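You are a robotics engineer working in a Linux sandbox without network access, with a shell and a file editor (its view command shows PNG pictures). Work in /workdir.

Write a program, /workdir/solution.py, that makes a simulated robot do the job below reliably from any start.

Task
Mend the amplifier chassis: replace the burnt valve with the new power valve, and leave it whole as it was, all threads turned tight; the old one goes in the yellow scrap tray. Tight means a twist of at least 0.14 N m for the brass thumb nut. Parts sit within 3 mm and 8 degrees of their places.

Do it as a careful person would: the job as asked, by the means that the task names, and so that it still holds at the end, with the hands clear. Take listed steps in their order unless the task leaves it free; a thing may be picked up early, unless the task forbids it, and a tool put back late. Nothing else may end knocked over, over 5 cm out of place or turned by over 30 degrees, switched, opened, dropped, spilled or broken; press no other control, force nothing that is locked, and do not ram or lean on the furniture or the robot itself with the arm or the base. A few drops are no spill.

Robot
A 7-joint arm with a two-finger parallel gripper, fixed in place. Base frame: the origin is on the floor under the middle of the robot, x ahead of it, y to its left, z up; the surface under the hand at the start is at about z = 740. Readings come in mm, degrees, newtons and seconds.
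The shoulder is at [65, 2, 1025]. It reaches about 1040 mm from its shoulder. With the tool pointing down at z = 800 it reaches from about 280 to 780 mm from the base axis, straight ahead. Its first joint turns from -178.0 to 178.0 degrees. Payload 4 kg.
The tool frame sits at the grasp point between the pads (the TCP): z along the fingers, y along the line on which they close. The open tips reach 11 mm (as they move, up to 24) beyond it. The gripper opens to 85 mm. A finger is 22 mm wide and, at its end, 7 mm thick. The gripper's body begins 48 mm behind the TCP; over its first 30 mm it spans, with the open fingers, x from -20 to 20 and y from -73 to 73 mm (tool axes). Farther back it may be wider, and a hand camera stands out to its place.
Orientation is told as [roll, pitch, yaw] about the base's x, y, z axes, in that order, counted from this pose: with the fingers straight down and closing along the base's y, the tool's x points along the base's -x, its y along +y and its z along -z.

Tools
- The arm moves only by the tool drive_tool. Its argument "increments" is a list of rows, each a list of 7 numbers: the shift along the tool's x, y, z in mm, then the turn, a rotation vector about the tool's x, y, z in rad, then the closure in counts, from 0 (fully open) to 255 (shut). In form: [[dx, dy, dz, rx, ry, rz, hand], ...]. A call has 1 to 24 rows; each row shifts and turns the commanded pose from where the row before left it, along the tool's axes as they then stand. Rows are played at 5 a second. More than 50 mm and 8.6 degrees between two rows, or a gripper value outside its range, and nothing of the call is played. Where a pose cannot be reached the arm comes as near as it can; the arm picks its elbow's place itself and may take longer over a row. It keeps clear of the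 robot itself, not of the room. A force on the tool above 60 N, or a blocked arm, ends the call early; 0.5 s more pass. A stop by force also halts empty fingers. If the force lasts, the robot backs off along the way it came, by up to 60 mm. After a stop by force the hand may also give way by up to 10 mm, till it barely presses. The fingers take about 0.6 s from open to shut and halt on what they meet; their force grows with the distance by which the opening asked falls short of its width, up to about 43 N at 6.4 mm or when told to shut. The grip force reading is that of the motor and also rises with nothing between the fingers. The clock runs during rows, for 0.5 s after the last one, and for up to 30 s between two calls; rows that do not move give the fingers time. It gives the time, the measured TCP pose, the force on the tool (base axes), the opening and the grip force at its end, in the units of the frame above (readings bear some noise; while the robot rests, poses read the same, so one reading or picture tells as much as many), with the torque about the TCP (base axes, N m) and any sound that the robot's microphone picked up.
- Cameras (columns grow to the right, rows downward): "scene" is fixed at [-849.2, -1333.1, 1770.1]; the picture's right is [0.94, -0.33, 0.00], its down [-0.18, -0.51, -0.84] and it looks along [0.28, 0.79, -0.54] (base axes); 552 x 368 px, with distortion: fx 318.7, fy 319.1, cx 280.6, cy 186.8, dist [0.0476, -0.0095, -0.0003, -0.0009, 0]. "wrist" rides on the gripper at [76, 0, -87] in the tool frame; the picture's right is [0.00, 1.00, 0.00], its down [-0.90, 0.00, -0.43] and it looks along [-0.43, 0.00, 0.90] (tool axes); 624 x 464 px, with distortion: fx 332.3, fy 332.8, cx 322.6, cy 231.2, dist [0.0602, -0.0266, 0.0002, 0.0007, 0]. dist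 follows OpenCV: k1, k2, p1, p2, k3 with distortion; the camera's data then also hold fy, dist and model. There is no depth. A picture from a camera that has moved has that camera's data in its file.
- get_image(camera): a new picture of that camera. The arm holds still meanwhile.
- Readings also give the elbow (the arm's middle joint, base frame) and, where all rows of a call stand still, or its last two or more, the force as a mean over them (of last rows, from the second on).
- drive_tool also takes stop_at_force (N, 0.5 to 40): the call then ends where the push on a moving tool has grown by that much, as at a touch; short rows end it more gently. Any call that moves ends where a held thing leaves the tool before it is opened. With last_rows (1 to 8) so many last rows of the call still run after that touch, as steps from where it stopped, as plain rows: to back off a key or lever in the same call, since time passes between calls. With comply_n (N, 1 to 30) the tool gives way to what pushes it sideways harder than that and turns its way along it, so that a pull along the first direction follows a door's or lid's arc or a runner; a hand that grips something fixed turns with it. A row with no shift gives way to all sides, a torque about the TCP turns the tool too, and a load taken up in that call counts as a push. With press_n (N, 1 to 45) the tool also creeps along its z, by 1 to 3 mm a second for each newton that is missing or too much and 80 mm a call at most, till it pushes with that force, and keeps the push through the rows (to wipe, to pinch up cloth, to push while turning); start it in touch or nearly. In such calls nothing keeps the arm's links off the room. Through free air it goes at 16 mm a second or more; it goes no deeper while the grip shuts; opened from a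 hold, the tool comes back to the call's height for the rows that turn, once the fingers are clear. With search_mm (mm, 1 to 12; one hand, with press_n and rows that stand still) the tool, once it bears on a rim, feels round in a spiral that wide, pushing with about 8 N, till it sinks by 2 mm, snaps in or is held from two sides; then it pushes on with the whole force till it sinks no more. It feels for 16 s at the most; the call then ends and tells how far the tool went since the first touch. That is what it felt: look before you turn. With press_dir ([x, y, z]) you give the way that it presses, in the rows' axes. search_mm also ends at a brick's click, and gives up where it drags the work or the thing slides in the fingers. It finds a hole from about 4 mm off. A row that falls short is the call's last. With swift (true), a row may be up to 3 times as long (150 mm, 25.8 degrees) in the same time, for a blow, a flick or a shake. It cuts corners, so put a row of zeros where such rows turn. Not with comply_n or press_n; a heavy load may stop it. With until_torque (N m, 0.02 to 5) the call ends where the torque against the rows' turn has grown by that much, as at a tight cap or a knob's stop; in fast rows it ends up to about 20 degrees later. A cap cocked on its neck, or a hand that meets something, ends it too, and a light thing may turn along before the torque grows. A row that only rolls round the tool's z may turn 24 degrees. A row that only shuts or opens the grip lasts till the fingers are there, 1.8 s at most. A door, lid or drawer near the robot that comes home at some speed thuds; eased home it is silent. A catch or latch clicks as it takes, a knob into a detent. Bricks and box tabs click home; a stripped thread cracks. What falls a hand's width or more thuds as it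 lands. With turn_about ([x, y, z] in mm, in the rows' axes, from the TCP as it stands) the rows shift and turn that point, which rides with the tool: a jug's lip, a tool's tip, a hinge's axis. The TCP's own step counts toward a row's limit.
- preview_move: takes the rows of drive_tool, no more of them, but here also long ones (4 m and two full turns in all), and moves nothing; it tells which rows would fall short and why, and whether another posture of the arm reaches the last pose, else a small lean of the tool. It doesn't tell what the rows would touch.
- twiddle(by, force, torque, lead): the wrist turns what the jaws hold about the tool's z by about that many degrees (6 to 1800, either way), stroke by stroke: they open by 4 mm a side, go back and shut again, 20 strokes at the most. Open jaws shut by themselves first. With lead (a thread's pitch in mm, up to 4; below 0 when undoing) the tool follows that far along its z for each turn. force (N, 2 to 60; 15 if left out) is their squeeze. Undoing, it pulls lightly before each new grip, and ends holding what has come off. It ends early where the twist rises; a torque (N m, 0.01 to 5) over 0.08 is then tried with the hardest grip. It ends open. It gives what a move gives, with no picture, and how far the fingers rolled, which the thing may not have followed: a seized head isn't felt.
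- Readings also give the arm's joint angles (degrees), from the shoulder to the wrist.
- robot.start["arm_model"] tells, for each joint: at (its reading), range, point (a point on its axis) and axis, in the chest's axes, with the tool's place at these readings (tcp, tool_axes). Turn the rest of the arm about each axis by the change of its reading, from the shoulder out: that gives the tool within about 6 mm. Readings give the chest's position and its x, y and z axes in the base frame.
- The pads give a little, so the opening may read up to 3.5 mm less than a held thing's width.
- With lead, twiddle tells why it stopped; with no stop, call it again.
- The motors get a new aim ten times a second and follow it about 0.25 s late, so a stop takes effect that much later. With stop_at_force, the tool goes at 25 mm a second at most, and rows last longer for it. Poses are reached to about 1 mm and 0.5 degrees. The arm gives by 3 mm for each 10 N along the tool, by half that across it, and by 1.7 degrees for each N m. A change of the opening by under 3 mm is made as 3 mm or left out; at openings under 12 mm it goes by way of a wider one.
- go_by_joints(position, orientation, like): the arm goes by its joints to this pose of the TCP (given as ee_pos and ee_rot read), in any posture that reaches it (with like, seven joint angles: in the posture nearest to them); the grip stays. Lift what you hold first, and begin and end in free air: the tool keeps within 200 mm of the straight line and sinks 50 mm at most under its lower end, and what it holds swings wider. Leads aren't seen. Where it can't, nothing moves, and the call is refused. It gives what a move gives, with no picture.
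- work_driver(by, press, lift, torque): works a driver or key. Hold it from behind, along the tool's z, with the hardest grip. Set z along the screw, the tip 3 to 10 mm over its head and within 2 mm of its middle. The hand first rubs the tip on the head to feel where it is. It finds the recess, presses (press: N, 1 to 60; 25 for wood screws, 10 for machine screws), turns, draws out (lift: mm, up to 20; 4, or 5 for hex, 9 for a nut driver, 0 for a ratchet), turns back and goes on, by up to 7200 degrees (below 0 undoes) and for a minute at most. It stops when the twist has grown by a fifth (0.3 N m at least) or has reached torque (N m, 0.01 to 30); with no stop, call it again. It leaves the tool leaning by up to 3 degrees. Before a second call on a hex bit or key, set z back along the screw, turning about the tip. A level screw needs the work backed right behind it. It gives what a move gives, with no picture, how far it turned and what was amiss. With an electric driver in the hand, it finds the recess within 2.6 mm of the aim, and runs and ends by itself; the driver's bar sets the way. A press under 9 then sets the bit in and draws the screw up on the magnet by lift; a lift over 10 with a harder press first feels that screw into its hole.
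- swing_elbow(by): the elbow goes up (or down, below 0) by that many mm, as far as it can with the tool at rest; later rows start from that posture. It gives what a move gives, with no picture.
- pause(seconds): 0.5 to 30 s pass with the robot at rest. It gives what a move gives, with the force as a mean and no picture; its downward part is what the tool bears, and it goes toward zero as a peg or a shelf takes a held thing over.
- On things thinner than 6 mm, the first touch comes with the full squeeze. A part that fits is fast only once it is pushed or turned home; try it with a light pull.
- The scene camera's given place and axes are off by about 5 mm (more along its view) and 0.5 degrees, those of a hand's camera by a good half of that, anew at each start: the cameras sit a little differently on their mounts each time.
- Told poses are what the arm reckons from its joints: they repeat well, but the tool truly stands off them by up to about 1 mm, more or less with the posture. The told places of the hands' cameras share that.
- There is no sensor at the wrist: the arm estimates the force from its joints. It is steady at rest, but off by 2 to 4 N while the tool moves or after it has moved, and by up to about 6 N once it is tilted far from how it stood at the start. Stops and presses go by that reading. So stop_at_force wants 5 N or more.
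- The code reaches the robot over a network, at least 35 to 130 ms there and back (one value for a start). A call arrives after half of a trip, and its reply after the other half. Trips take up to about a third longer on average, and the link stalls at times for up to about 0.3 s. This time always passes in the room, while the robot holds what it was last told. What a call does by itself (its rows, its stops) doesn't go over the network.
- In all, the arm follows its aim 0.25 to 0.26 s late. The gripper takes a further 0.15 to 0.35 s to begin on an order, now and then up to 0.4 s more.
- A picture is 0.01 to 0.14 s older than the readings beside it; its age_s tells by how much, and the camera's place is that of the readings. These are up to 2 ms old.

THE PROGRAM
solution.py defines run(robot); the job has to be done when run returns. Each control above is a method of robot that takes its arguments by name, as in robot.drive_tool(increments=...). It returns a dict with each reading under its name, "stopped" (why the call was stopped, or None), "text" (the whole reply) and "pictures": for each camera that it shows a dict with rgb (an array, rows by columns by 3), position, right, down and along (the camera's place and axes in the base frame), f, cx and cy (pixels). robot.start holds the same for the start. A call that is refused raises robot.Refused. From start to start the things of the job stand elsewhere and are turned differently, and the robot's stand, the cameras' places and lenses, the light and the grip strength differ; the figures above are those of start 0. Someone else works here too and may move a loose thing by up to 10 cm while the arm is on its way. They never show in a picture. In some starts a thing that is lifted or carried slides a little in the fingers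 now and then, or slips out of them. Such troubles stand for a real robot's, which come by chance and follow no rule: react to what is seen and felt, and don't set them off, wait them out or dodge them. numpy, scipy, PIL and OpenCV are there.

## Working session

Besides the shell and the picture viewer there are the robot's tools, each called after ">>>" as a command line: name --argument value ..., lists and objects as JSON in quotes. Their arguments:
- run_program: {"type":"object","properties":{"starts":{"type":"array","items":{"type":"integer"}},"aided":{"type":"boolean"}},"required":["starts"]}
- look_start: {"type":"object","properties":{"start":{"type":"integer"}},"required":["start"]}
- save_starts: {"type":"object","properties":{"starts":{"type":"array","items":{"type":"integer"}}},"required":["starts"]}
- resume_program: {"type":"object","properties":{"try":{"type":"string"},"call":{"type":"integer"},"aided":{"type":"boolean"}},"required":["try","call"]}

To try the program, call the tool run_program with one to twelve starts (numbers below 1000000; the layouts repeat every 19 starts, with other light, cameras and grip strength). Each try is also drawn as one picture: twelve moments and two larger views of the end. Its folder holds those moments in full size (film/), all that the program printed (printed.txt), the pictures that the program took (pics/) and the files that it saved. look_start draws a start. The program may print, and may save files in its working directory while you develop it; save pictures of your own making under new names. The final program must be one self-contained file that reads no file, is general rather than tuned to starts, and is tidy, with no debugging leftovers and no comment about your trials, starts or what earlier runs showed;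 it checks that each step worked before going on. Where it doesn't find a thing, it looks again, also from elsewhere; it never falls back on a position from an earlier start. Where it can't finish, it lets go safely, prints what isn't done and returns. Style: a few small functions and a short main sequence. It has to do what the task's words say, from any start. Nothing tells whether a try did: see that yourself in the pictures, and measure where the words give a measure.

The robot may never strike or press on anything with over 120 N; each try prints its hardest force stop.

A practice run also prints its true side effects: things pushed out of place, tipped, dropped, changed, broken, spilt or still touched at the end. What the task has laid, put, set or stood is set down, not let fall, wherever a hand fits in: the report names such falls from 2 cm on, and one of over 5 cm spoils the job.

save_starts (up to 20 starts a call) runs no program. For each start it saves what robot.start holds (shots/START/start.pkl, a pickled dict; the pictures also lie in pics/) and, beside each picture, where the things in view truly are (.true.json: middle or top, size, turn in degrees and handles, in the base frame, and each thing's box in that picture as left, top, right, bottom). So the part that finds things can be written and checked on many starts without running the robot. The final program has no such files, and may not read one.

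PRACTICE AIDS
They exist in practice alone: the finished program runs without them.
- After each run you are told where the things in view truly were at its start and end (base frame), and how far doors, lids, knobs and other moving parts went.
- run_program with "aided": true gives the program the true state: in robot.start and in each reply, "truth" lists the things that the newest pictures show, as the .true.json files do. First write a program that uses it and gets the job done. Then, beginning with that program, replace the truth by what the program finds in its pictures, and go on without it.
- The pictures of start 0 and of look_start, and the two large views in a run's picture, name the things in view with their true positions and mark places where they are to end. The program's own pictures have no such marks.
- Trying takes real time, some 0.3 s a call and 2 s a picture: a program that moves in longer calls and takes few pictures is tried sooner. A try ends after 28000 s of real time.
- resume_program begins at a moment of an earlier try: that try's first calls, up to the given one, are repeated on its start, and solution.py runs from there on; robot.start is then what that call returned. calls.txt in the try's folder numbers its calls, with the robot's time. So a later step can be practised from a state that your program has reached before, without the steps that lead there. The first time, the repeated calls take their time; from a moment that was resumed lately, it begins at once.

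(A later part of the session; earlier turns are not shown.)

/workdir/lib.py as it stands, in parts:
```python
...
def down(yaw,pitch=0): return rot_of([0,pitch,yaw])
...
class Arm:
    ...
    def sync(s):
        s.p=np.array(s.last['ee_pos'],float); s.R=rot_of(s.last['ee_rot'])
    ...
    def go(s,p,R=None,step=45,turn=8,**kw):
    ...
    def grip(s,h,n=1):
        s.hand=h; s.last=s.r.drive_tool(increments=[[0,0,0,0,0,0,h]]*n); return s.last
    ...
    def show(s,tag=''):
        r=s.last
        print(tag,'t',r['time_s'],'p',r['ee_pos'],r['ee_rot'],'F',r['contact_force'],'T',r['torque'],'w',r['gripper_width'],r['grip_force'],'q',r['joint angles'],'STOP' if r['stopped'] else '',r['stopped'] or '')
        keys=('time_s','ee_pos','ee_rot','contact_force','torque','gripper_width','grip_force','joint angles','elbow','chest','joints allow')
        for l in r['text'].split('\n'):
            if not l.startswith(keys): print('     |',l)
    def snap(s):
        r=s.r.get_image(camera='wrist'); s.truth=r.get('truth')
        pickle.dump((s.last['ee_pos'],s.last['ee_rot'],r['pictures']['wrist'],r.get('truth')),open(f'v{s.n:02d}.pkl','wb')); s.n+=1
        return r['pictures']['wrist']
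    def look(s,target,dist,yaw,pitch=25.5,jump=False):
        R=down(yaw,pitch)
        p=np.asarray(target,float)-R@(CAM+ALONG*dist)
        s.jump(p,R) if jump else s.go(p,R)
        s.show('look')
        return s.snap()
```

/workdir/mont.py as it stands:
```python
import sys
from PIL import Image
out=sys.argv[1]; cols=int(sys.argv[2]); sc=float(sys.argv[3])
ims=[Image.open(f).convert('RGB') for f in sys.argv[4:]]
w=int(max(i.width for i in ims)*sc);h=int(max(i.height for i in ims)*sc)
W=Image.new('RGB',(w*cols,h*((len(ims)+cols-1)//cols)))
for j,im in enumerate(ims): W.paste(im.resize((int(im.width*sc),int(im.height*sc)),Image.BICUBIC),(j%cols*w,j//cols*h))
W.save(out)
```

View /workdir/pics/a.png

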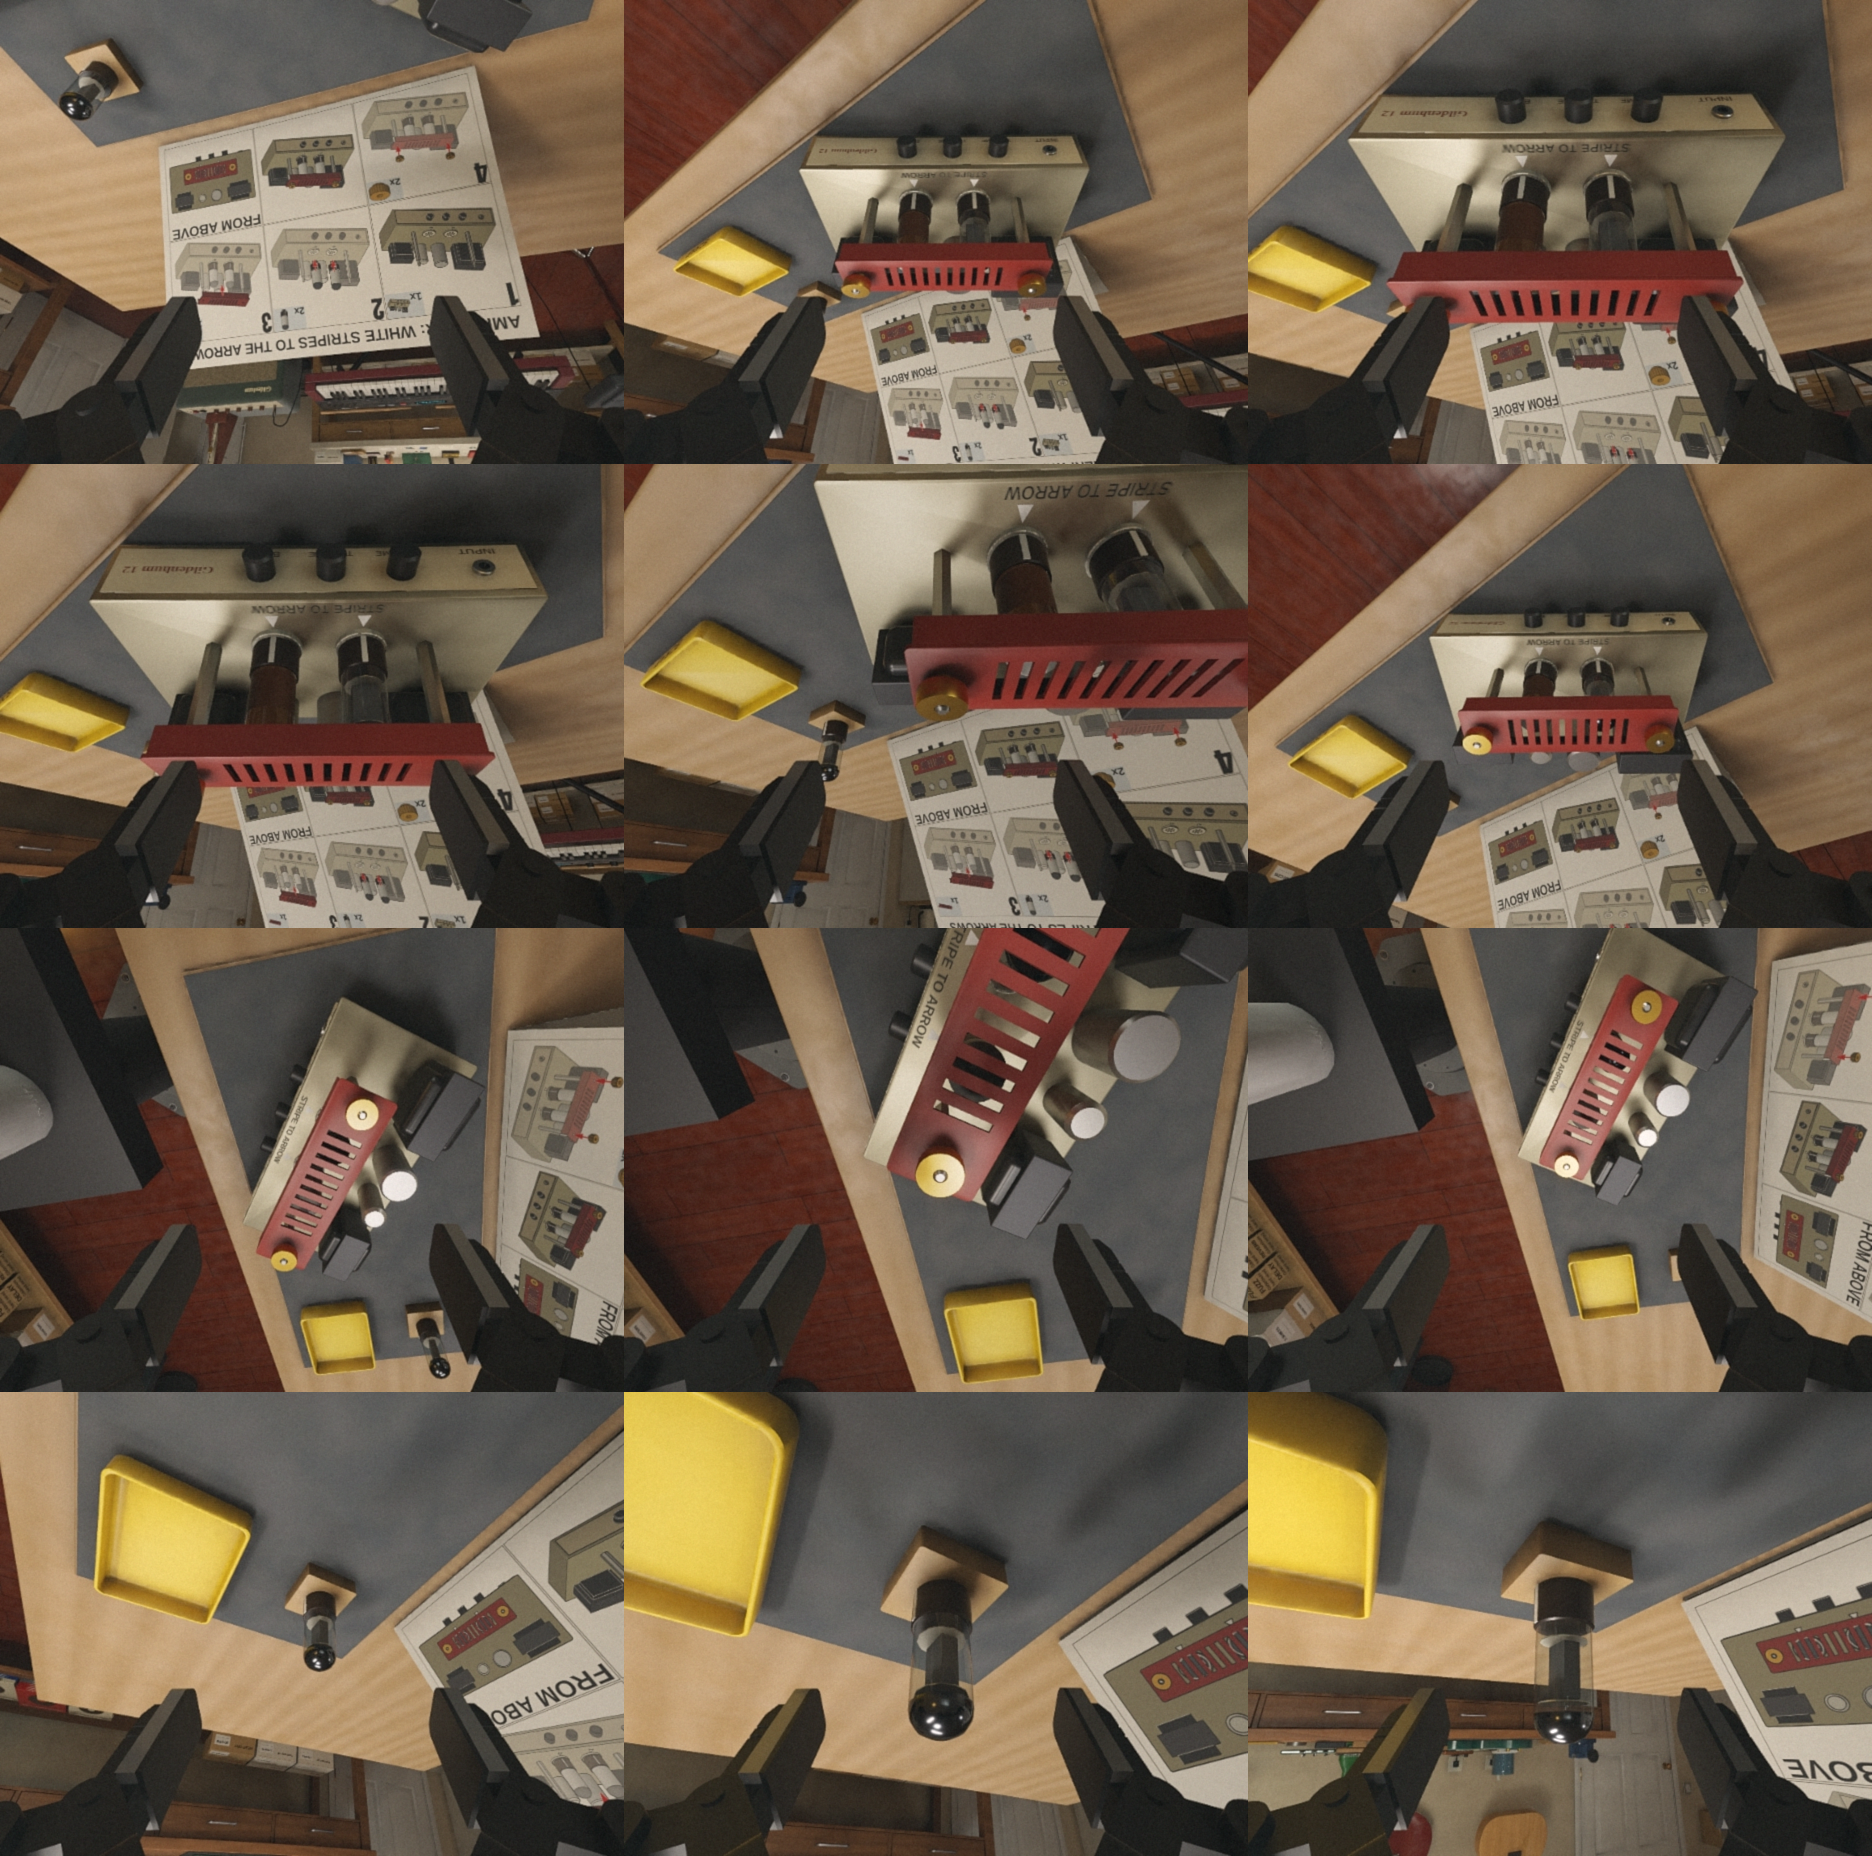

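```bash
cd /workdir; cat > truths.py <<'E'
import json,numpy as np
def things(i):
    th={}
    for c in ('wrist','scene'):
        for t in json.load(open(f'shots/{i}/pics/000_{c}.true.json'))['things']:
            th[(t['name'],tuple(t.get('centre',t.get('top'))))]=t
    out={}
    for (n,c),t in th.items():
        if n=='power valve' and c[2]<820: n='spare'
        out.setdefault(n,[]).append((np.array(c),t['yaw']))
    return out
if __name__=='__main__':
    import cv2
    W=np.full((4*330,5*380,3),255,np.uint8)
    for i in range(19):
        t=things(i); tr,y=t['yellow scrap tray inside'][0]
        if i==6: y=-44
        a=np.radians(y); B=np.array([[np.cos(a),-np.sin(a)],[np.sin(a),np.cos(a)]])
        o=tr[:2]-B@[222,-75]
        f=lambda p: B.T@(np.array(p[:2])-o)
        ch,cy=t['amplifier chassis'][0]; sp,sy=t['spare'][0]
        blk=o+B@[205,60]
        print(i,'sh',f([60,0]).round(),'ch',f(ch).round(),cy-y,'spare',f(sp).round(),sp[2],(sy-y+180)%360-180,'dist blk %.0f sp %.0f ch %.0f tray %.0f'%tuple(np.linalg.norm(p[:2]-[60,0]) for p in (blk,sp,ch,tr)))
        px=lambda p:(int(i%5*380+190+p[0]*.4),int(i//5*330+90-p[1]*.4))
        def box(c,yaw,sx,sy,col):
            a=np.radians(yaw);M=np.array([[np.cos(a),-np.sin(a)],[np.sin(a),np.cos(a)]])
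            cv2.polylines(W,[np.array([px(c+M@[u*sx/2,v*sy/2]) for u,v in((1,1),(1,-1),(-1,-1),(-1,1))])],True,col,1)
        box(np.zeros(2),0,610,300,(0,0,0));box(f(ch),cy-y,260,155,(255,0,0));box(f(tr),0,130,100,(0,200,200));box(np.array([205,60]),0,46,46,(0,100,200))
        cv2.circle(W,px(f(sp)),6,(0,0,255),1);cv2.circle(W,px(f([60,0])),6,(0,0,0),-1);cv2.circle(W,px(f([60,0])),int(700*.4),(200,200,200),1)
        cv2.putText(W,str(i),px((-400,150)),0,.6,(0,0,0))
    cv2.imwrite('pics/a.png',W)
E
python3 truths.py
```

```text
0 sh [-210. -390.] ch [-118.  -24.] -35.0 spare [205.  60.] 798.0 0.0 dist blk 612 sp 612 ch 377 tray 535
1 sh [-200. -516.] ch [ -7. -29.] -16.0 spare [200. 104.] 765.0 100.0 dist blk 704 sp 738 ch 524 tray 610
2 sh [-134. -394.] ch [-98. -15.] -24.0 spare [204.  60.] 798.0 0.0 dist blk 567 sp 566 ch 381 tray 478
3 sh [-205. -526.] ch [-26.   8.] -3.0 spare [230. 110.] 765.0 -168.0 dist blk 715 sp 771 ch 564 tray 621
4 sh [ 367. -454.] ch [-44.  52.] 2.0 spare [204.  60.] 798.0 0.0 dist blk 539 sp 539 ch 652 tray 406
5 sh [-158. -521.] ch [-19.  -4.] 41.0 spare [230. 111.] 765.0 63.0 dist blk 685 sp 742 ch 536 tray 586
6 sh [ 268. -524.] ch [-31. -80.] 1.0 spare [213.  75.] 765.0 77.0 dist blk 588 sp 602 ch 535 tray 452
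7 sh [-277. -538.] ch [-77.   1.] 23.0 spare [205.  59.] 798.0 0.0 dist blk 768 sp 768 ch 575 tray 681
8 sh [-129. -594.] ch [-74.  -9.] 31.0 spare [227. 110.] 765.0 71.0 dist blk 734 sp 788 ch 587 tray 626
9 sh [ -55. -550.] ch [-68. -46.] 14.0 spare [238. 118.] 765.0 37.0 dist blk 664 sp 730 ch 504 tray 550
10 sh [-275. -472.] ch [-62.  -2.] 53.0 spare [203.  60.] 798.0 0.0 dist blk 717 sp 715 ch 516 tray 636
11 sh [-108. -554.] ch [-73.  27.] 18.0 spare [205. 132.] 765.0 -106.0 dist blk 689 sp 754 ch 582 tray 582
12 sh [  93. -487.] ch [-70.  17.] -8.0 spare [230. 110.] 765.0 43.0 dist blk 559 sp 613 ch 530 tray 432
13 sh [-268. -583.] ch [-140.  -20.] -10.0 spare [238. 101.] 765.0 -146.0 dist blk 798 sp 851 ch 577 tray 706
14 sh [-210. -440.] ch [-12.  10.] -11.0 spare [244. 136.] 765.0 -57.0 dist blk 650 sp 733 ch 492 tray 566
15 sh [ 124. -574.] ch [-123.   -6.] 45.0 spare [235. 125.] 765.0 88.0 dist blk 639 sp 708 ch 620 tray 509
16 sh [ -52. -658.] ch [-104.  -21.] 38.0 spare [237. 124.] 765.0 -137.0 dist blk 762 sp 833 ch 639 tray 644
17 sh [ -18. -502.] ch [-94.  39.] -3.0 spare [206. 110.] 765.0 89.0 dist blk 605 sp 652 ch 547 tray 490
18 sh [-122. -555.] ch [-46.  26.] 14.0 spare [229. 126.] 765.0 -178.0 dist blk 697 sp 767 ch 586 tray 591
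```

View /workdir/pics/a.png

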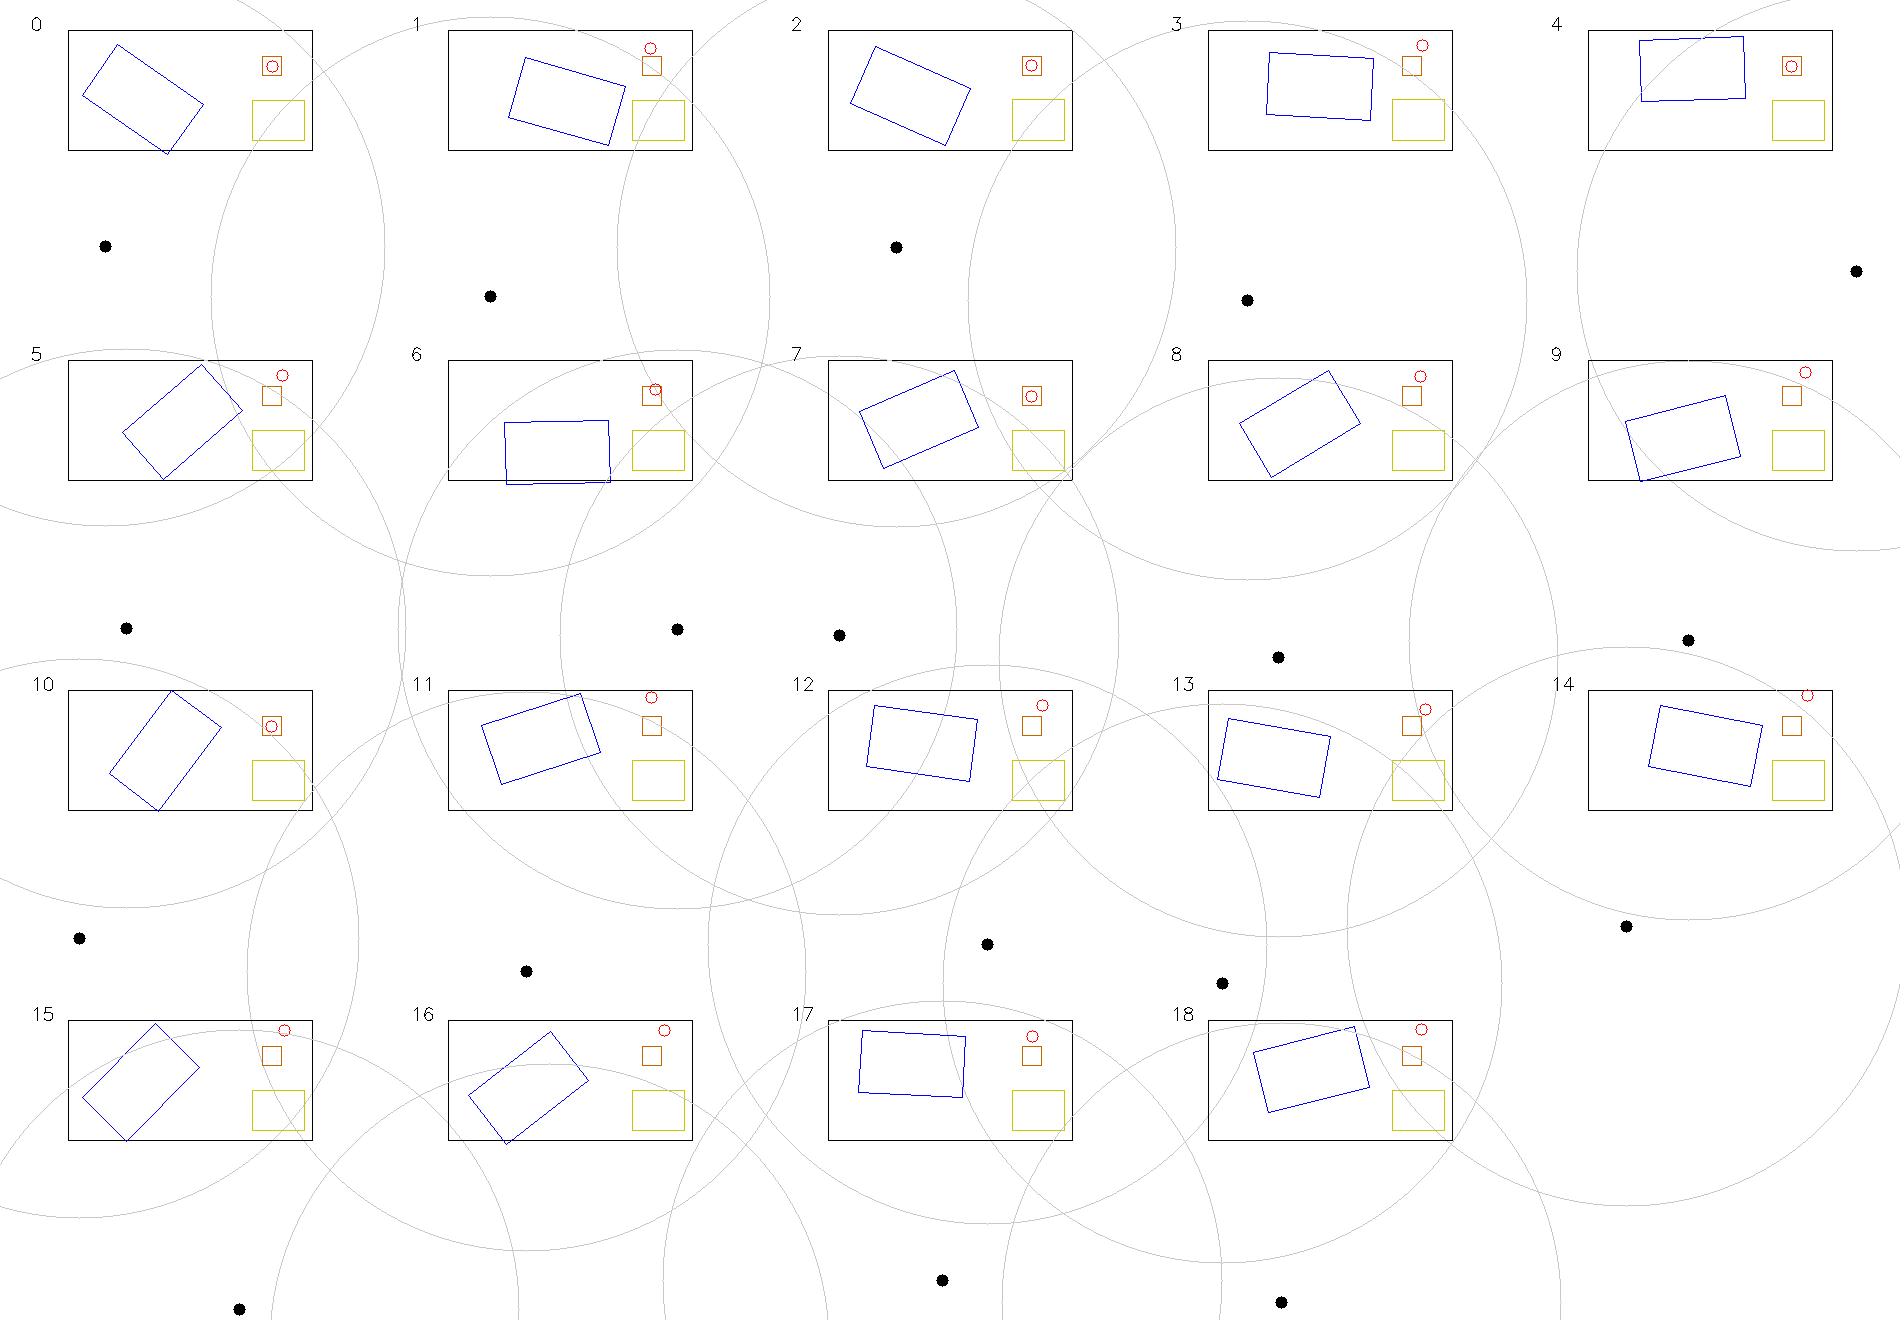

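```bash
cd /workdir; cat lib.py > solution.py; cat >> solution.py <<'E'
def cnt(w): return int(round(np.clip(255*(1-w/85),0,255)))
def tr(a,name):
    for t in a.truth:
        if name in t['name']: print('    ',t)
def run(robot):
    a=Arm(robot)
    n=np.array([368,-137,0.])
    a.go(n+[0,0,1050],down(-125))
    for h in (0,50,100,130,150,170,190,210,255):
        a.grip(h,3); a.show(h); 
        if h in (0,150,190,255): a.snap()
    a.grip(150)
    a.go(n+[0,0,950]); a.snap()
    a.go(n+[0,0,919],stop_at_force=8); a.show('down'); a.snap()
    for i in range(4):
        a.last=robot.twiddle(by=-720,lead=-1.0,force=25); a.sync(); a.show('tw'); a.snap(); tr(a,'nut')
        if a.last['gripper_width']<24: break
E
```

```text
(no output)
```

>>> run_program --starts '[0]' --aided true

```text
start 0: the program ran to its end; ended at 245 s after 27 calls; force stops 0; side effects: va nut1 is still touched; picture: runs/004_start0/film.png
truly, at the start (base frame, mm): amplifier chassis middle [426.0, -92.0, 829.0], turned -125.0 degrees; red valve guard middle [408.0, -80.0, 885.0], turned -125.0 degrees; power valve middle [424.0, -57.0, 841.0], turned -125.0 degrees; power valve middle [510.0, -415.0, 798.0], turned -90.0 degrees; brass thumb nut middle [447.0, -22.0, 900.0], turned -125.0 degrees; brass thumb nut middle [368.0, -137.0, 900.0], turned -125.0 degrees; burnt valve middle [392.0, -103.0, 841.0], turned -125.0 degrees; yellow scrap tray inside top [375.0, -432.0, 754.0], turned -90.0 degrees; amplifier board middle [450.0, -210.0, 753.0], turned -90.0 degrees
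truly, at the end (base frame, mm): amplifier chassis middle [426.0, -93.0, 829.0], turned -125.0 degrees; red valve guard middle [408.0, -80.0, 885.0], turned -125.0 degrees; power valve middle [510.0, -415.0, 798.0], turned -90.0 degrees; brass thumb nut middle [368.0, -137.0, 912.0], turned 32.0 degrees; burnt valve middle [392.0, -103.0, 841.0], turned -125.0 degrees; yellow scrap tray inside top [375.0, -432.0, 754.0], turned -90.0 degrees; amplifier board middle [450.0, -210.0, 753.0], turned -90.0 degrees; yellow scrap tray middle [375.0, -432.0, 762.0], turned -90.0 degrees; amplifier leaflet middle [714.0, -222.0, 873.0], turned -90.0 degrees
 0.1 q [85.9, -14.0, 98.3, 102.6, 14.2, 75.9, 64.2]  
     | mean force: [0.65, 0.1, -0.25]
190 t 14.4 p [367.9, -136.8, 1049.5] [-0.2, 0.1, -124.9] F [0.6, 0.0, -0.4] T [-0.19, 0.1, -0.06] w 22.0 0.0 q [85.9, -14.0, 98.3, 102.6, 14.2, 75.9, 64.2]  
     | mean force: [0.64, 0.1, -0.26]
210 t 16.0 p [367.9, -136.8, 1049.5] [-0.2, 0.1, -124.9] F [0.6, 0.1, -0.2] T [-0.21, 0.09, -0.06] w 15.3 0.1 q [85.9, -14.0, 98.3, 102.6, 14.2, 75.9, 64.2]  
     | mean force: [0.64, 0.1, -0.29]
255 t 17.6 p [367.9, -136.8, 1049.5] [-0.2, 0.1, -124.9] F [0.6, 0.2, -0.3] T [-0.21, 0.09, -0.06] w 0.0 32.3 q [85.9, -14.0, 98.3, 102.6, 14.2, 75.9, 64.2]  
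     | mean force: [0.64, 0.12, -0.29]
down t 22.1 p [368.0, -136.7, 918.6] [-0.2, 0.1, -124.8] F [0.4, 0.3, -0.1] T [-0.23, 0.05, 0.04] w 34.9 0.0 q [103.1, -24.8, 113.9, 118.6, 28.0, 54.4, 50.8]  
tw t 93.6 p [367.6, -137.1, 921.5] [0.1, -0.4, -125.5] F [0.5, 0.2, -1.1] T [-0.18, 0.0, 0.02] w 32.8 0.1 q [98.1, -34.4, 98.9, 118.6, 39.6, 62.1, 35.9]  
     | mean force: [0.51, 0.22, -1.11]
     | fingers rolled: -720.0
     | strokes: 6
     {'name': 'brass thumb nut', 'centre': [368.0, -137.0, 902.0], 'size': [22.0, 22.0, 13.0], 'yaw': -126.0, 'tilt': 0, 'foot_top_z': [895.0, 908.0]}
tw t 164.8 p [367.4, -137.5, 923.5] [0.0, -1.2, -125.6] F [0.8, -0.2, -0.7] T [-0.17, 0.05, -0.11] w 32.8 0.1 q [98.5, -35.7, 97.2, 118.2, 41.2, 64.3, 33.5]  
     | mean force: [0.74, -0.21, -0.77]
     | fingers rolled: -720.0
     | strokes: 6
     {'name': 'brass thumb nut', 'centre': [368.0, -137.0, 904.0], 'size': [22.0, 22.0, 13.0], 'yaw': -127.0, 'tilt': 0, 'foot_top_z': [897.0, 910.0]}
tw t 235.7 p [368.1, -136.5, 926.1] [-0.2, -1.7, -125.3] F [0.8, -0.4, -0.5] T [-0.13, 0.06, -0.05] w 32.8 0.2 q [99.1, -36.0, 96.8, 117.5, 41.2, 65.7, 33.3]  
     | mean force: [0.75, -0.49, -0.46]
     | fingers rolled: -720.0
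     | strokes: 6
     {'name': 'brass thumb nut', 'centre': [368.0, -137.0, 906.0], 'size': [22.0, 22.0, 13.0], 'yaw': -128.0, 'tilt': 0, 'foot_top_z': [899.0, 912.0]}
tw t 245.0 p [367.8, -137.1, 931.9] [-0.3, 1.7, 34.8] F [0.2, 0.3, -1.4] T [-0.17, -0.04, -0.07] w 22.0 42.8 q [106.7, -68.8, 66.4, 116.8, 60.0, 101.5, 164.3] STOP it has come off its thread and is still held
     | fingers rolled: -160.0
     | strokes: 2
     | stopped: it has come off its thread and is still held
     {'name': 'brass thumb nut', 'centre': [368.0, -137.0, 912.0], 'size': [22.0, 22.0, 13.0], 'yaw': 32.0, 'tilt': 3, 'foot_top_z': [904.0, 919.0]}
```

```bash
cd /workdir; head -14 runs/004_start0/printed.txt | cut -c1-150 | grep -v mean; python3 mont.py pics/a.png 3 1 $(ls runs/004_start0/pics/*wrist.png | tail -10 | sed -n '1p;3p;4p;5p;6p;10p')
```

```text
0 t 4.9 p [367.9, -136.8, 1049.5] [-0.1, 0.1, -124.9] F [0.6, 0.0, -0.4] T [-0.19, 0.1, -0.05] w 85.3 0.1 q [85.9, -14.0, 98.3, 102.6, 14.2, 75.9, 64.
50 t 6.6 p [367.9, -136.8, 1049.5] [-0.2, 0.1, -124.9] F [0.7, 0.1, -0.3] T [-0.21, 0.12, -0.04] w 68.5 0.0 q [85.9, -14.0, 98.3, 102.6, 14.2, 75.9, 6
100 t 8.3 p [367.9, -136.8, 1049.5] [-0.2, 0.1, -124.9] F [0.7, 0.1, -0.3] T [-0.19, 0.11, -0.06] w 51.9 0.0 q [85.9, -14.0, 98.3, 102.6, 14.2, 75.9, 
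130 t 9.7 p [367.9, -136.8, 1049.5] [-0.2, 0.1, -124.9] F [0.7, 0.2, -0.2] T [-0.23, 0.13, -0.05] w 42.0 0.1 q [85.9, -14.0, 98.3, 102.6, 14.2, 75.9, 
150 t 11.2 p [367.9, -136.8, 1049.5] [-0.2, 0.1, -124.9] F [0.7, 0.1, -0.3] T [-0.2, 0.11, -0.05] w 35.1 0.1 q [85.9, -14.0, 98.3, 102.6, 14.2, 75.9, 
170 t 12.9 p [367.9, -136.8, 1049.5] [-0.2, 0.1, -124.9] F [0.7, 0.1, -0.2] T [-0.2, 0.11, -0.06] w 28.0 0.1 q [85.9, -14.0, 98.3, 102.6, 14.2, 75.9, 
190 t 14.4 p [367.9, -136.8, 1049.5] [-0.2, 0.1, -124.9] F [0.6, 0.0, -0.4] T [-0.19, 0.1, -0.06] w 22.0 0.0 q [85.9, -14.0, 98.3, 102.6, 14.2, 75.9, 
```

View /workdir/pics/a.png

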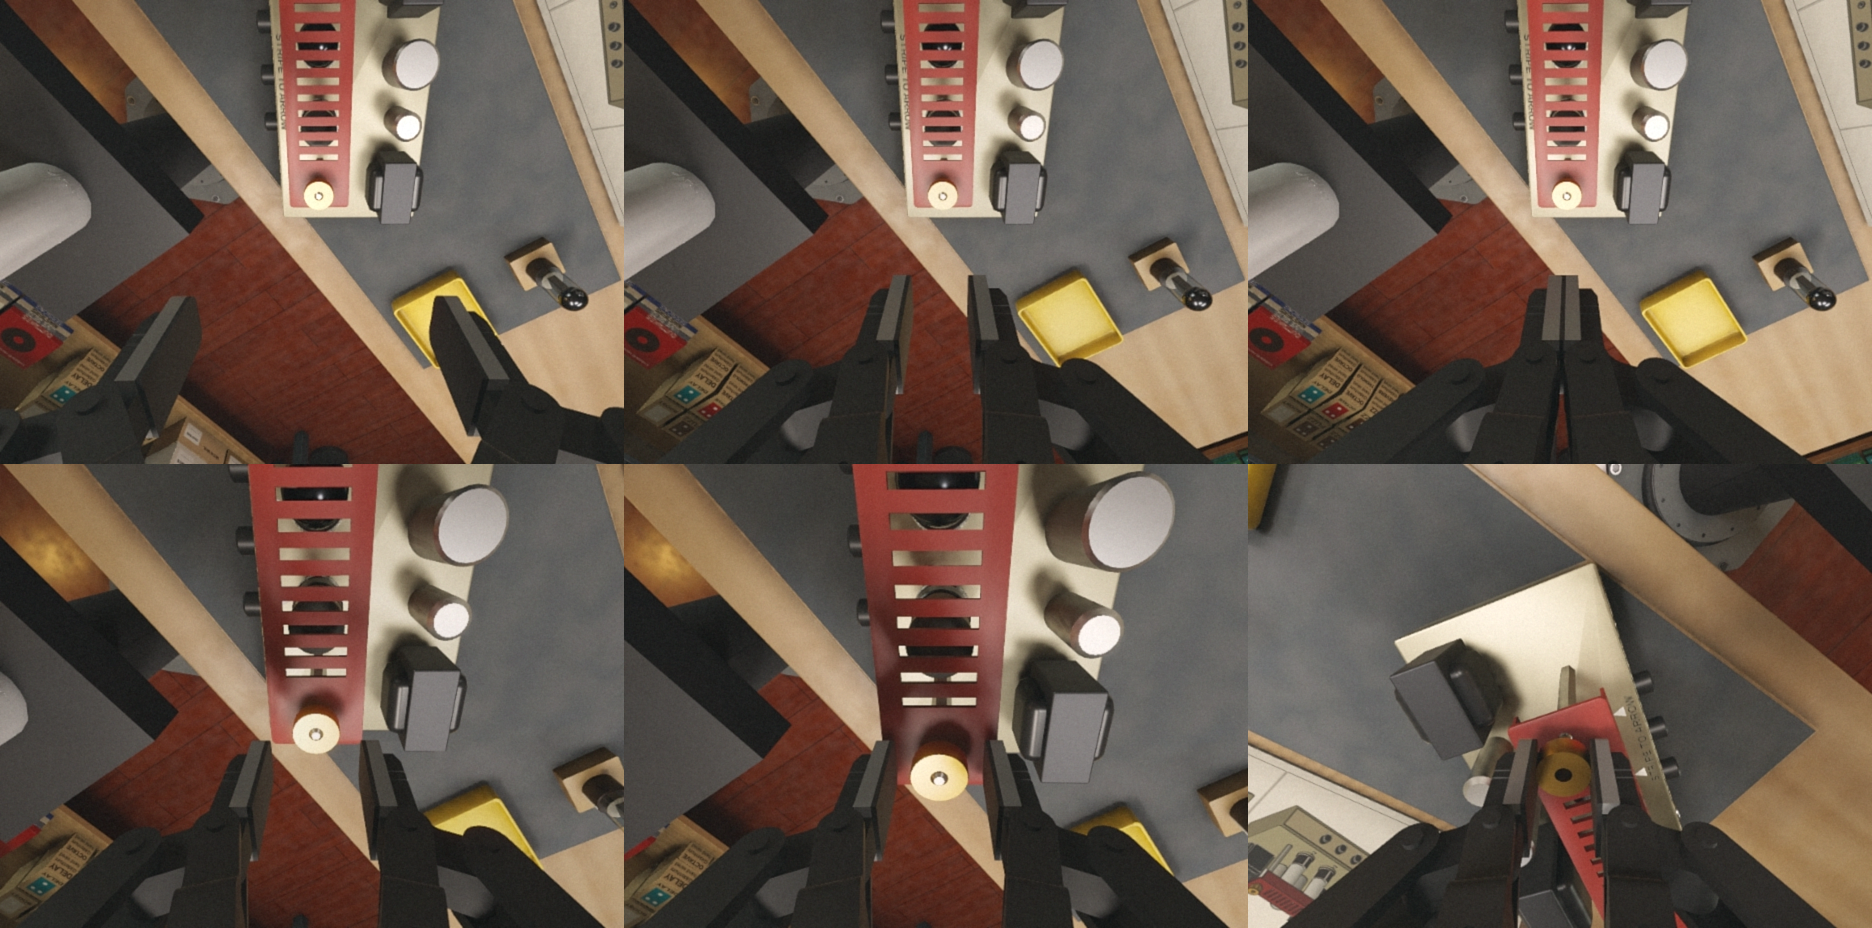

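```bash
cd /workdir; tail -4 runs/004_start0/calls.txt; cat >> lib.py <<'E'
def cnt(w): return int(round(np.clip(255*(1-w/85),0,255)))
def tr(a,name):
    for t in a.truth:
        if name in t['name']: print('    ',t['name'],t.get('centre'),t.get('yaw'),t.get('tilt'),t.get('foot_top_z'))
E
cat lib.py > solution.py; cat >> solution.py <<'E'
def park(a,xy):
    a.hand=255
    a.go(a.p+[0,0,20],step=5); a.show('up'); a.snap()
    a.go(a.p+[0,0,50],down(-50)); a.go([*xy,a.p[2]],down(-125))
    a.go([*xy,790]); a.snap(); tr(a,'nut')
    a.go([*xy,765],stop_at_force=6,step=3); a.show('set'); a.snap(); tr(a,'nut')
    a.grip(cnt(40),3); a.go(a.p+[0,0,40]); a.snap(); tr(a,'nut')
    a.go([*xy,1000])
def run(robot):
    a=Arm(robot)
    park(a,(370,-290))
    n=np.array([447.4,-22.4,0.])
    a.go(n+[0,0,1000],down(-150)); a.grip(150)
    a.go(n+[0,0,919],stop_at_force=8); a.show('down'); a.snap()
    for i in range(4):
        a.last=robot.twiddle(by=-1800,lead=-1.0,force=25); a.sync(); a.show('tw'); a.snap(); tr(a,'nut')
        if a.last['gripper_width']<24: break
    park(a,(430,-290))
    a.grip(0)
    a.look([368,-137,900],150,-35,-25)
    a.look([368,-137,900],150,-125,25)
    a.go([408,-80,960],down(-125)); a.snap()
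    a.grip(cnt(62)); a.go([408,-80,895],stop_at_force=8); a.show('guard'); a.snap()
    a.grip(cnt(42),3); a.show('grip'); a.snap()
    a.go(a.p+[0,0,40],step=4); a.show('lift'); a.snap(); tr(a,'guard')
    a.go(a.p+[0,0,40]); a.snap()
    a.go([530,-270,a.p[2]],down(-100)); a.go([530,-270,800]); a.go([530,-270,755],stop_at_force=6,step=4); a.show('set'); a.snap(); tr(a,'guard')
    a.grip(cnt(65),3); a.go(a.p+[0,0,80]); a.snap(); tr(a,'guard'); a.go(a.p+[0,0,150])
    a.grip(0)
    a.look([368,-137,900],150,-125,0)
    a.look([368,-137,900],150,-35,-25)
    a.look([408,-80,880],220,-35,0)
E
```

```text
24 235.7 s twiddle
25 235.7 s get_image
26 245.0 s twiddle
27 245.1 s get_image
```

>>> resume_program --try "004_start0" --call 26 --aided true

```text
start 0: the program ran to its end; ended at 513 s after 65 calls; force stops 0; side effects: none; picture: runs/005_start0/film.png
truly, at the start (base frame, mm): amplifier chassis middle [426.0, -92.0, 829.0], turned -125.0 degrees; red valve guard middle [408.0, -80.0, 885.0], turned -125.0 degrees; power valve middle [424.0, -57.0, 841.0], turned -125.0 degrees; power valve middle [510.0, -415.0, 798.0], turned -90.0 degrees; brass thumb nut middle [447.0, -22.0, 900.0], turned -125.0 degrees; brass thumb nut middle [368.0, -137.0, 900.0], turned -125.0 degrees; burnt valve middle [392.0, -103.0, 841.0], turned -125.0 degrees; yellow scrap tray inside top [375.0, -432.0, 754.0], turned -90.0 degrees; amplifier board middle [450.0, -210.0, 753.0], turned -90.0 degrees
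truly, at the end (base frame, mm): amplifier chassis middle [426.0, -93.0, 829.0], turned -125.0 degrees; red valve guard middle [530.0, -271.0, 759.0], turned -100.0 degrees; power valve middle [423.0, -57.0, 841.0], turned -125.0 degrees; power valve middle [510.0, -415.0, 798.0], turned -90.0 degrees; brass thumb nut middle [371.0, -290.0, 756.0], turned -128.0 degrees; burnt valve middle [392.0, -103.0, 841.0], turned -125.0 degrees; yellow scrap tray inside top [375.0, -432.0, 754.0], turned -90.0 degrees; amplifier board middle [450.0, -210.0, 753.0], turned -90.0 degrees; amplifier leaflet middle [714.0, -222.0, 873.0], turned -90.0 degrees; yellow scrap tray middle [375.0, -432.0, 762.0], turned -90.0 degrees
truly, parts that move: brown carton right bottom flap turns from 90 (shut) to 0 (open) degrees: 1 at the start, 1 to 1 on the way, 1 at the end; brown carton left bottom flap turns from 90 (shut) to 0 (open) degrees: -1.1 at the start, -1.1 to -1.1 on the way, -1.1 at the end; brown carton front bottom flap turns from 90 (shut) to 0 (open) degrees: 0.2 at the start, 0.2 to 0.2 on the way, 0.2 at the end
 commanded pose now lies on the row's line, as far along as the tool got
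     | stopped in row 8: the force on the tool changed by as much as was asked; the commanded pose now lies on the row's line, as far along as the tool got
     brass thumb nut [432.0, -289.0, 756.0] 78.0 1 [750.0, 763.0]
     brass thumb nut [371.0, -290.0, 756.0] -128.0 0 [750.0, 763.0]
     brass thumb nut [432.0, -289.0, 756.0] 78.0 0 [750.0, 763.0]
     brass thumb nut [371.0, -290.0, 756.0] -128.0 0 [750.0, 763.0]
look t 479.9 p [359.8, -131.9, 949.1] [0.0, -24.9, -34.9] F [0.0, -0.6, -0.8] T [-0.03, -0.15, -0.04] w 85.3 0.0 q [88.1, -42.5, 64.7, 138.4, 67.7, 68.0, 87.0]  
look t 483.2 p [350.0, -163.9, 939.0] [-0.4, 25.2, -125.5] F [0.7, 0.4, -0.5] T [-0.07, 0.17, 0.03] w 85.3 0.1 q [72.8, -54.1, 84.0, 118.0, 34.9, 62.0, 52.5]  
guard t 489.2 p [408.0, -80.7, 894.8] [0.0, 0.2, -125.3] F [0.5, -0.2, -0.3] T [-0.17, 0.04, -0.07] w 62.4 0.1 q [114.4, -37.4, 105.9, 117.6, 42.9, 58.8, 24.4]  
grip t 490.9 p [407.9, -80.6, 895.1] [0.0, 0.1, -125.3] F [0.5, -0.3, -0.1] T [-0.15, 0.11, -0.05] w 46.1 20.5 q [114.3, -37.4, 105.9, 117.6, 42.9, 58.8, 24.5]  
     | mean force: [0.3, -0.1, -0.05]
lift t 493.5 p [408.3, -80.7, 935.2] [0.0, 0.1, -125.3] F [0.8, -0.1, -1.9] T [-0.08, 0.2, -0.05] w 46.1 20.9 q [110.6, -34.6, 100.2, 113.8, 38.1, 64.8, 28.1]  
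     red valve guard [409.0, -81.0, 925.0] -125.0 1 [916.0, 934.0]
set t 500.1 p [530.0, -271.0, 771.2] [-0.2, 0.0, -100.3] F [-0.3, 1.3, -1.9] T [-0.34, 0.09, 0.02] w 46.1 21.4 q [116.1, -68.2, 113.9, 86.5, 65.0, 69.5, 66.4] STOP stopped in row 10: the force on the tool changed by as much as was asked; the commanded pose now lies on the row's line, as far along as the tool got
     | stopped in row 10: the force on the tool changed by as much as was asked; the commanded pose now lies on the row's line, as far along as the tool got
     red valve guard [530.0, -271.0, 761.0] -100.0 1 [752.0, 770.0]
     red valve guard [530.0, -271.0, 759.0] -100.0 0 [750.0, 767.0]
look t 507.9 p [361.2, -147.2, 948.8] [-0.1, 0.1, -124.8] F [0.6, 0.2, -0.3] T [-0.04, 0.04, -0.05] w 85.3 0.2 q [92.3, -34.5, 92.6, 115.9, 37.6, 67.4, 39.5]  
look t 511.7 p [358.5, -131.7, 949.3] [0.3, -25.0, -34.8] F [-0.3, -1.3, -1.1] T [-0.01, -0.19, -0.01] w 85.3 0.0 q [87.2, -42.3, 64.3, 138.7, 67.6, 67.3, 87.4]  
look t 513.1 p [391.7, -69.7, 992.3] [-0.1, 0.0, -34.6] F [0.5, 0.5, -0.5] T [-0.25, -0.03, -0.05] w 85.3 0.0 q [107.1, -44.3, 77.5, 110.1, 43.3, 84.1, 105.5]
```

```bash
cd /workdir; head -32 runs/005_start0/printed.txt | cut -c1-170 | grep -v -e mean -e '| stopped'; ls runs/005_start0/*.pkl | wc -l
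cat > vm.py <<'E'
import sys,pickle,numpy as np,cv2
# vm.py run cols scale crop idx...
run=sys.argv[1]; cols=int(sys.argv[2]); sc=float(sys.argv[3]); crop=sys.argv[4]
ims=[]
for i in sys.argv[5:]:
    im=pickle.load(open(f'runs/{run}/v{int(i):02d}.pkl','rb'))[2]['rgb'][...,::-1]
    if crop!='-':
        x0,y0,x1,y1=map(int,crop.split(',')); im=im[y0:y1,x0:x1]
    im=cv2.resize(im,None,fx=sc,fy=sc,interpolation=cv2.INTER_CUBIC); cv2.putText(im,i,(3,15),0,.5,(0,255,0)); ims.append(im)
while len(ims)%cols: ims.append(ims[0]*0)
cv2.imwrite('pics/a.png',np.vstack([np.hstack(ims[k:k+cols]) for k in range(0,len(ims),cols)]))
E
python3 vm.py 005_start0 4 1 100,100,540,440 0 2 3 11 12 15 16 17 18 20 21 22
```

```text
up t 246.4 p [367.7, -136.7, 951.8] [-0.3, 1.7, 34.8] F [0.0, 0.2, -1.5] T [-0.2, -0.09, -0.16] w 22.0 43.2 q [106.5, -66.9, 64.7, 114.6, 57.9, 102.9, 165.3]  
     brass thumb nut [371.0, -290.0, 768.0] -128.0 2 [761.0, 775.0]
set t 255.4 p [371.0, -289.5, 776.5] [0.2, -0.1, -124.9] F [-0.4, -0.4, 0.9] T [-0.1, -0.05, 0.02] w 22.0 43.0 q [96.6, -56.8, 117.9, 111.9, 64.1, 55.3, 43.3] STOP stoppe
     brass thumb nut [371.0, -290.0, 756.0] -128.0 2 [750.0, 763.0]
     brass thumb nut [371.0, -290.0, 756.0] -128.0 0 [750.0, 763.0]
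down t 266.5 p [447.6, -22.7, 920.3] [-0.4, 0.1, -150.0] F [0.2, -0.2, -0.6] T [-0.09, -0.1, 0.03] w 34.9 0.1 q [128.8, -32.8, 114.3, 109.7, 34.1, 60.3, 0.9]  
tw t 341.6 p [447.7, -21.9, 922.9] [0.2, 0.6, 39.8] F [0.2, -0.2, -0.6] T [-0.12, -0.01, -0.09] w 31.2 0.0 q [128.7, -69.0, 72.9, 109.0, 63.9, 98.7, 156.9]  
     | fingers rolled: -910.0
     | strokes: 6
     brass thumb nut [447.0, -22.0, 902.0] 62.0 0 [896.0, 909.0]
tw t 410.2 p [447.1, -22.3, 924.6] [-0.5, 0.4, 39.7] F [0.0, 0.5, -1.3] T [-0.15, 0.01, 0.01] w 31.2 0.0 q [128.8, -68.9, 72.2, 109.5, 64.2, 99.0, 156.2]  
     | fingers rolled: -720.0
     | strokes: 5
     brass thumb nut [447.0, -22.0, 904.0] 62.0 0 [898.0, 911.0]
tw t 460.4 p [447.6, -22.2, 931.3] [-0.6, -0.2, 39.5] F [-0.9, 0.3, -1.4] T [-0.09, -0.13, -0.03] w 20.4 42.8 q [128.3, -68.1, 71.7, 109.3, 63.7, 98.8, 156.4] STOP it has
     | fingers rolled: -540.0
     | strokes: 4
     brass thumb nut [447.0, -23.0, 911.0] -118.0 0 [905.0, 918.0]
up t 461.8 p [447.5, -22.1, 951.4] [-0.6, -0.2, 39.5] F [0.7, -0.1, -2.3] T [-0.1, 0.03, -0.06] w 20.4 43.1 q [128.2, -66.2, 70.2, 107.3, 61.7, 100.2, 157.4]  
     brass thumb nut [431.0, -289.0, 770.0] 78.0 1 [763.0, 776.0]
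     brass thumb nut [371.0, -290.0, 756.0] -128.0 0 [750.0, 763.0]
set t 471.5 p [431.1, -289.6, 776.3] [0.2, -0.1, -124.8] F [0.4, -0.1, 1.3] T [-0.17, 0.22, 0.02] w 20.4 42.8 q [103.3, -61.6, 115.6, 102.7, 64.6, 61.5, 42.2] STOP stoppe
     brass thumb nut [432.0, -289.0, 756.0] 78.0 1 [750.0, 763.0]
     brass thumb nut [371.0, -290.0, 756.0] -128.0 0 [750.0, 763.0]
     brass thumb nut [432.0, -289.0, 756.0] 78.0 0 [750.0, 763.0]
     brass thumb nut [371.0, -290.0, 756.0] -128.0 0 [750.0, 763.0]
look t 479.9 p [359.8, -131.9, 949.1] [0.0, -24.9, -34.9] F [0.0, -0.6, -0.8] T [-0.03, -0.15, -0.04] w 85.3 0.0 q [88.1, -42.5, 64.7, 138.4, 67.7, 68.0, 87.0]  
24
```

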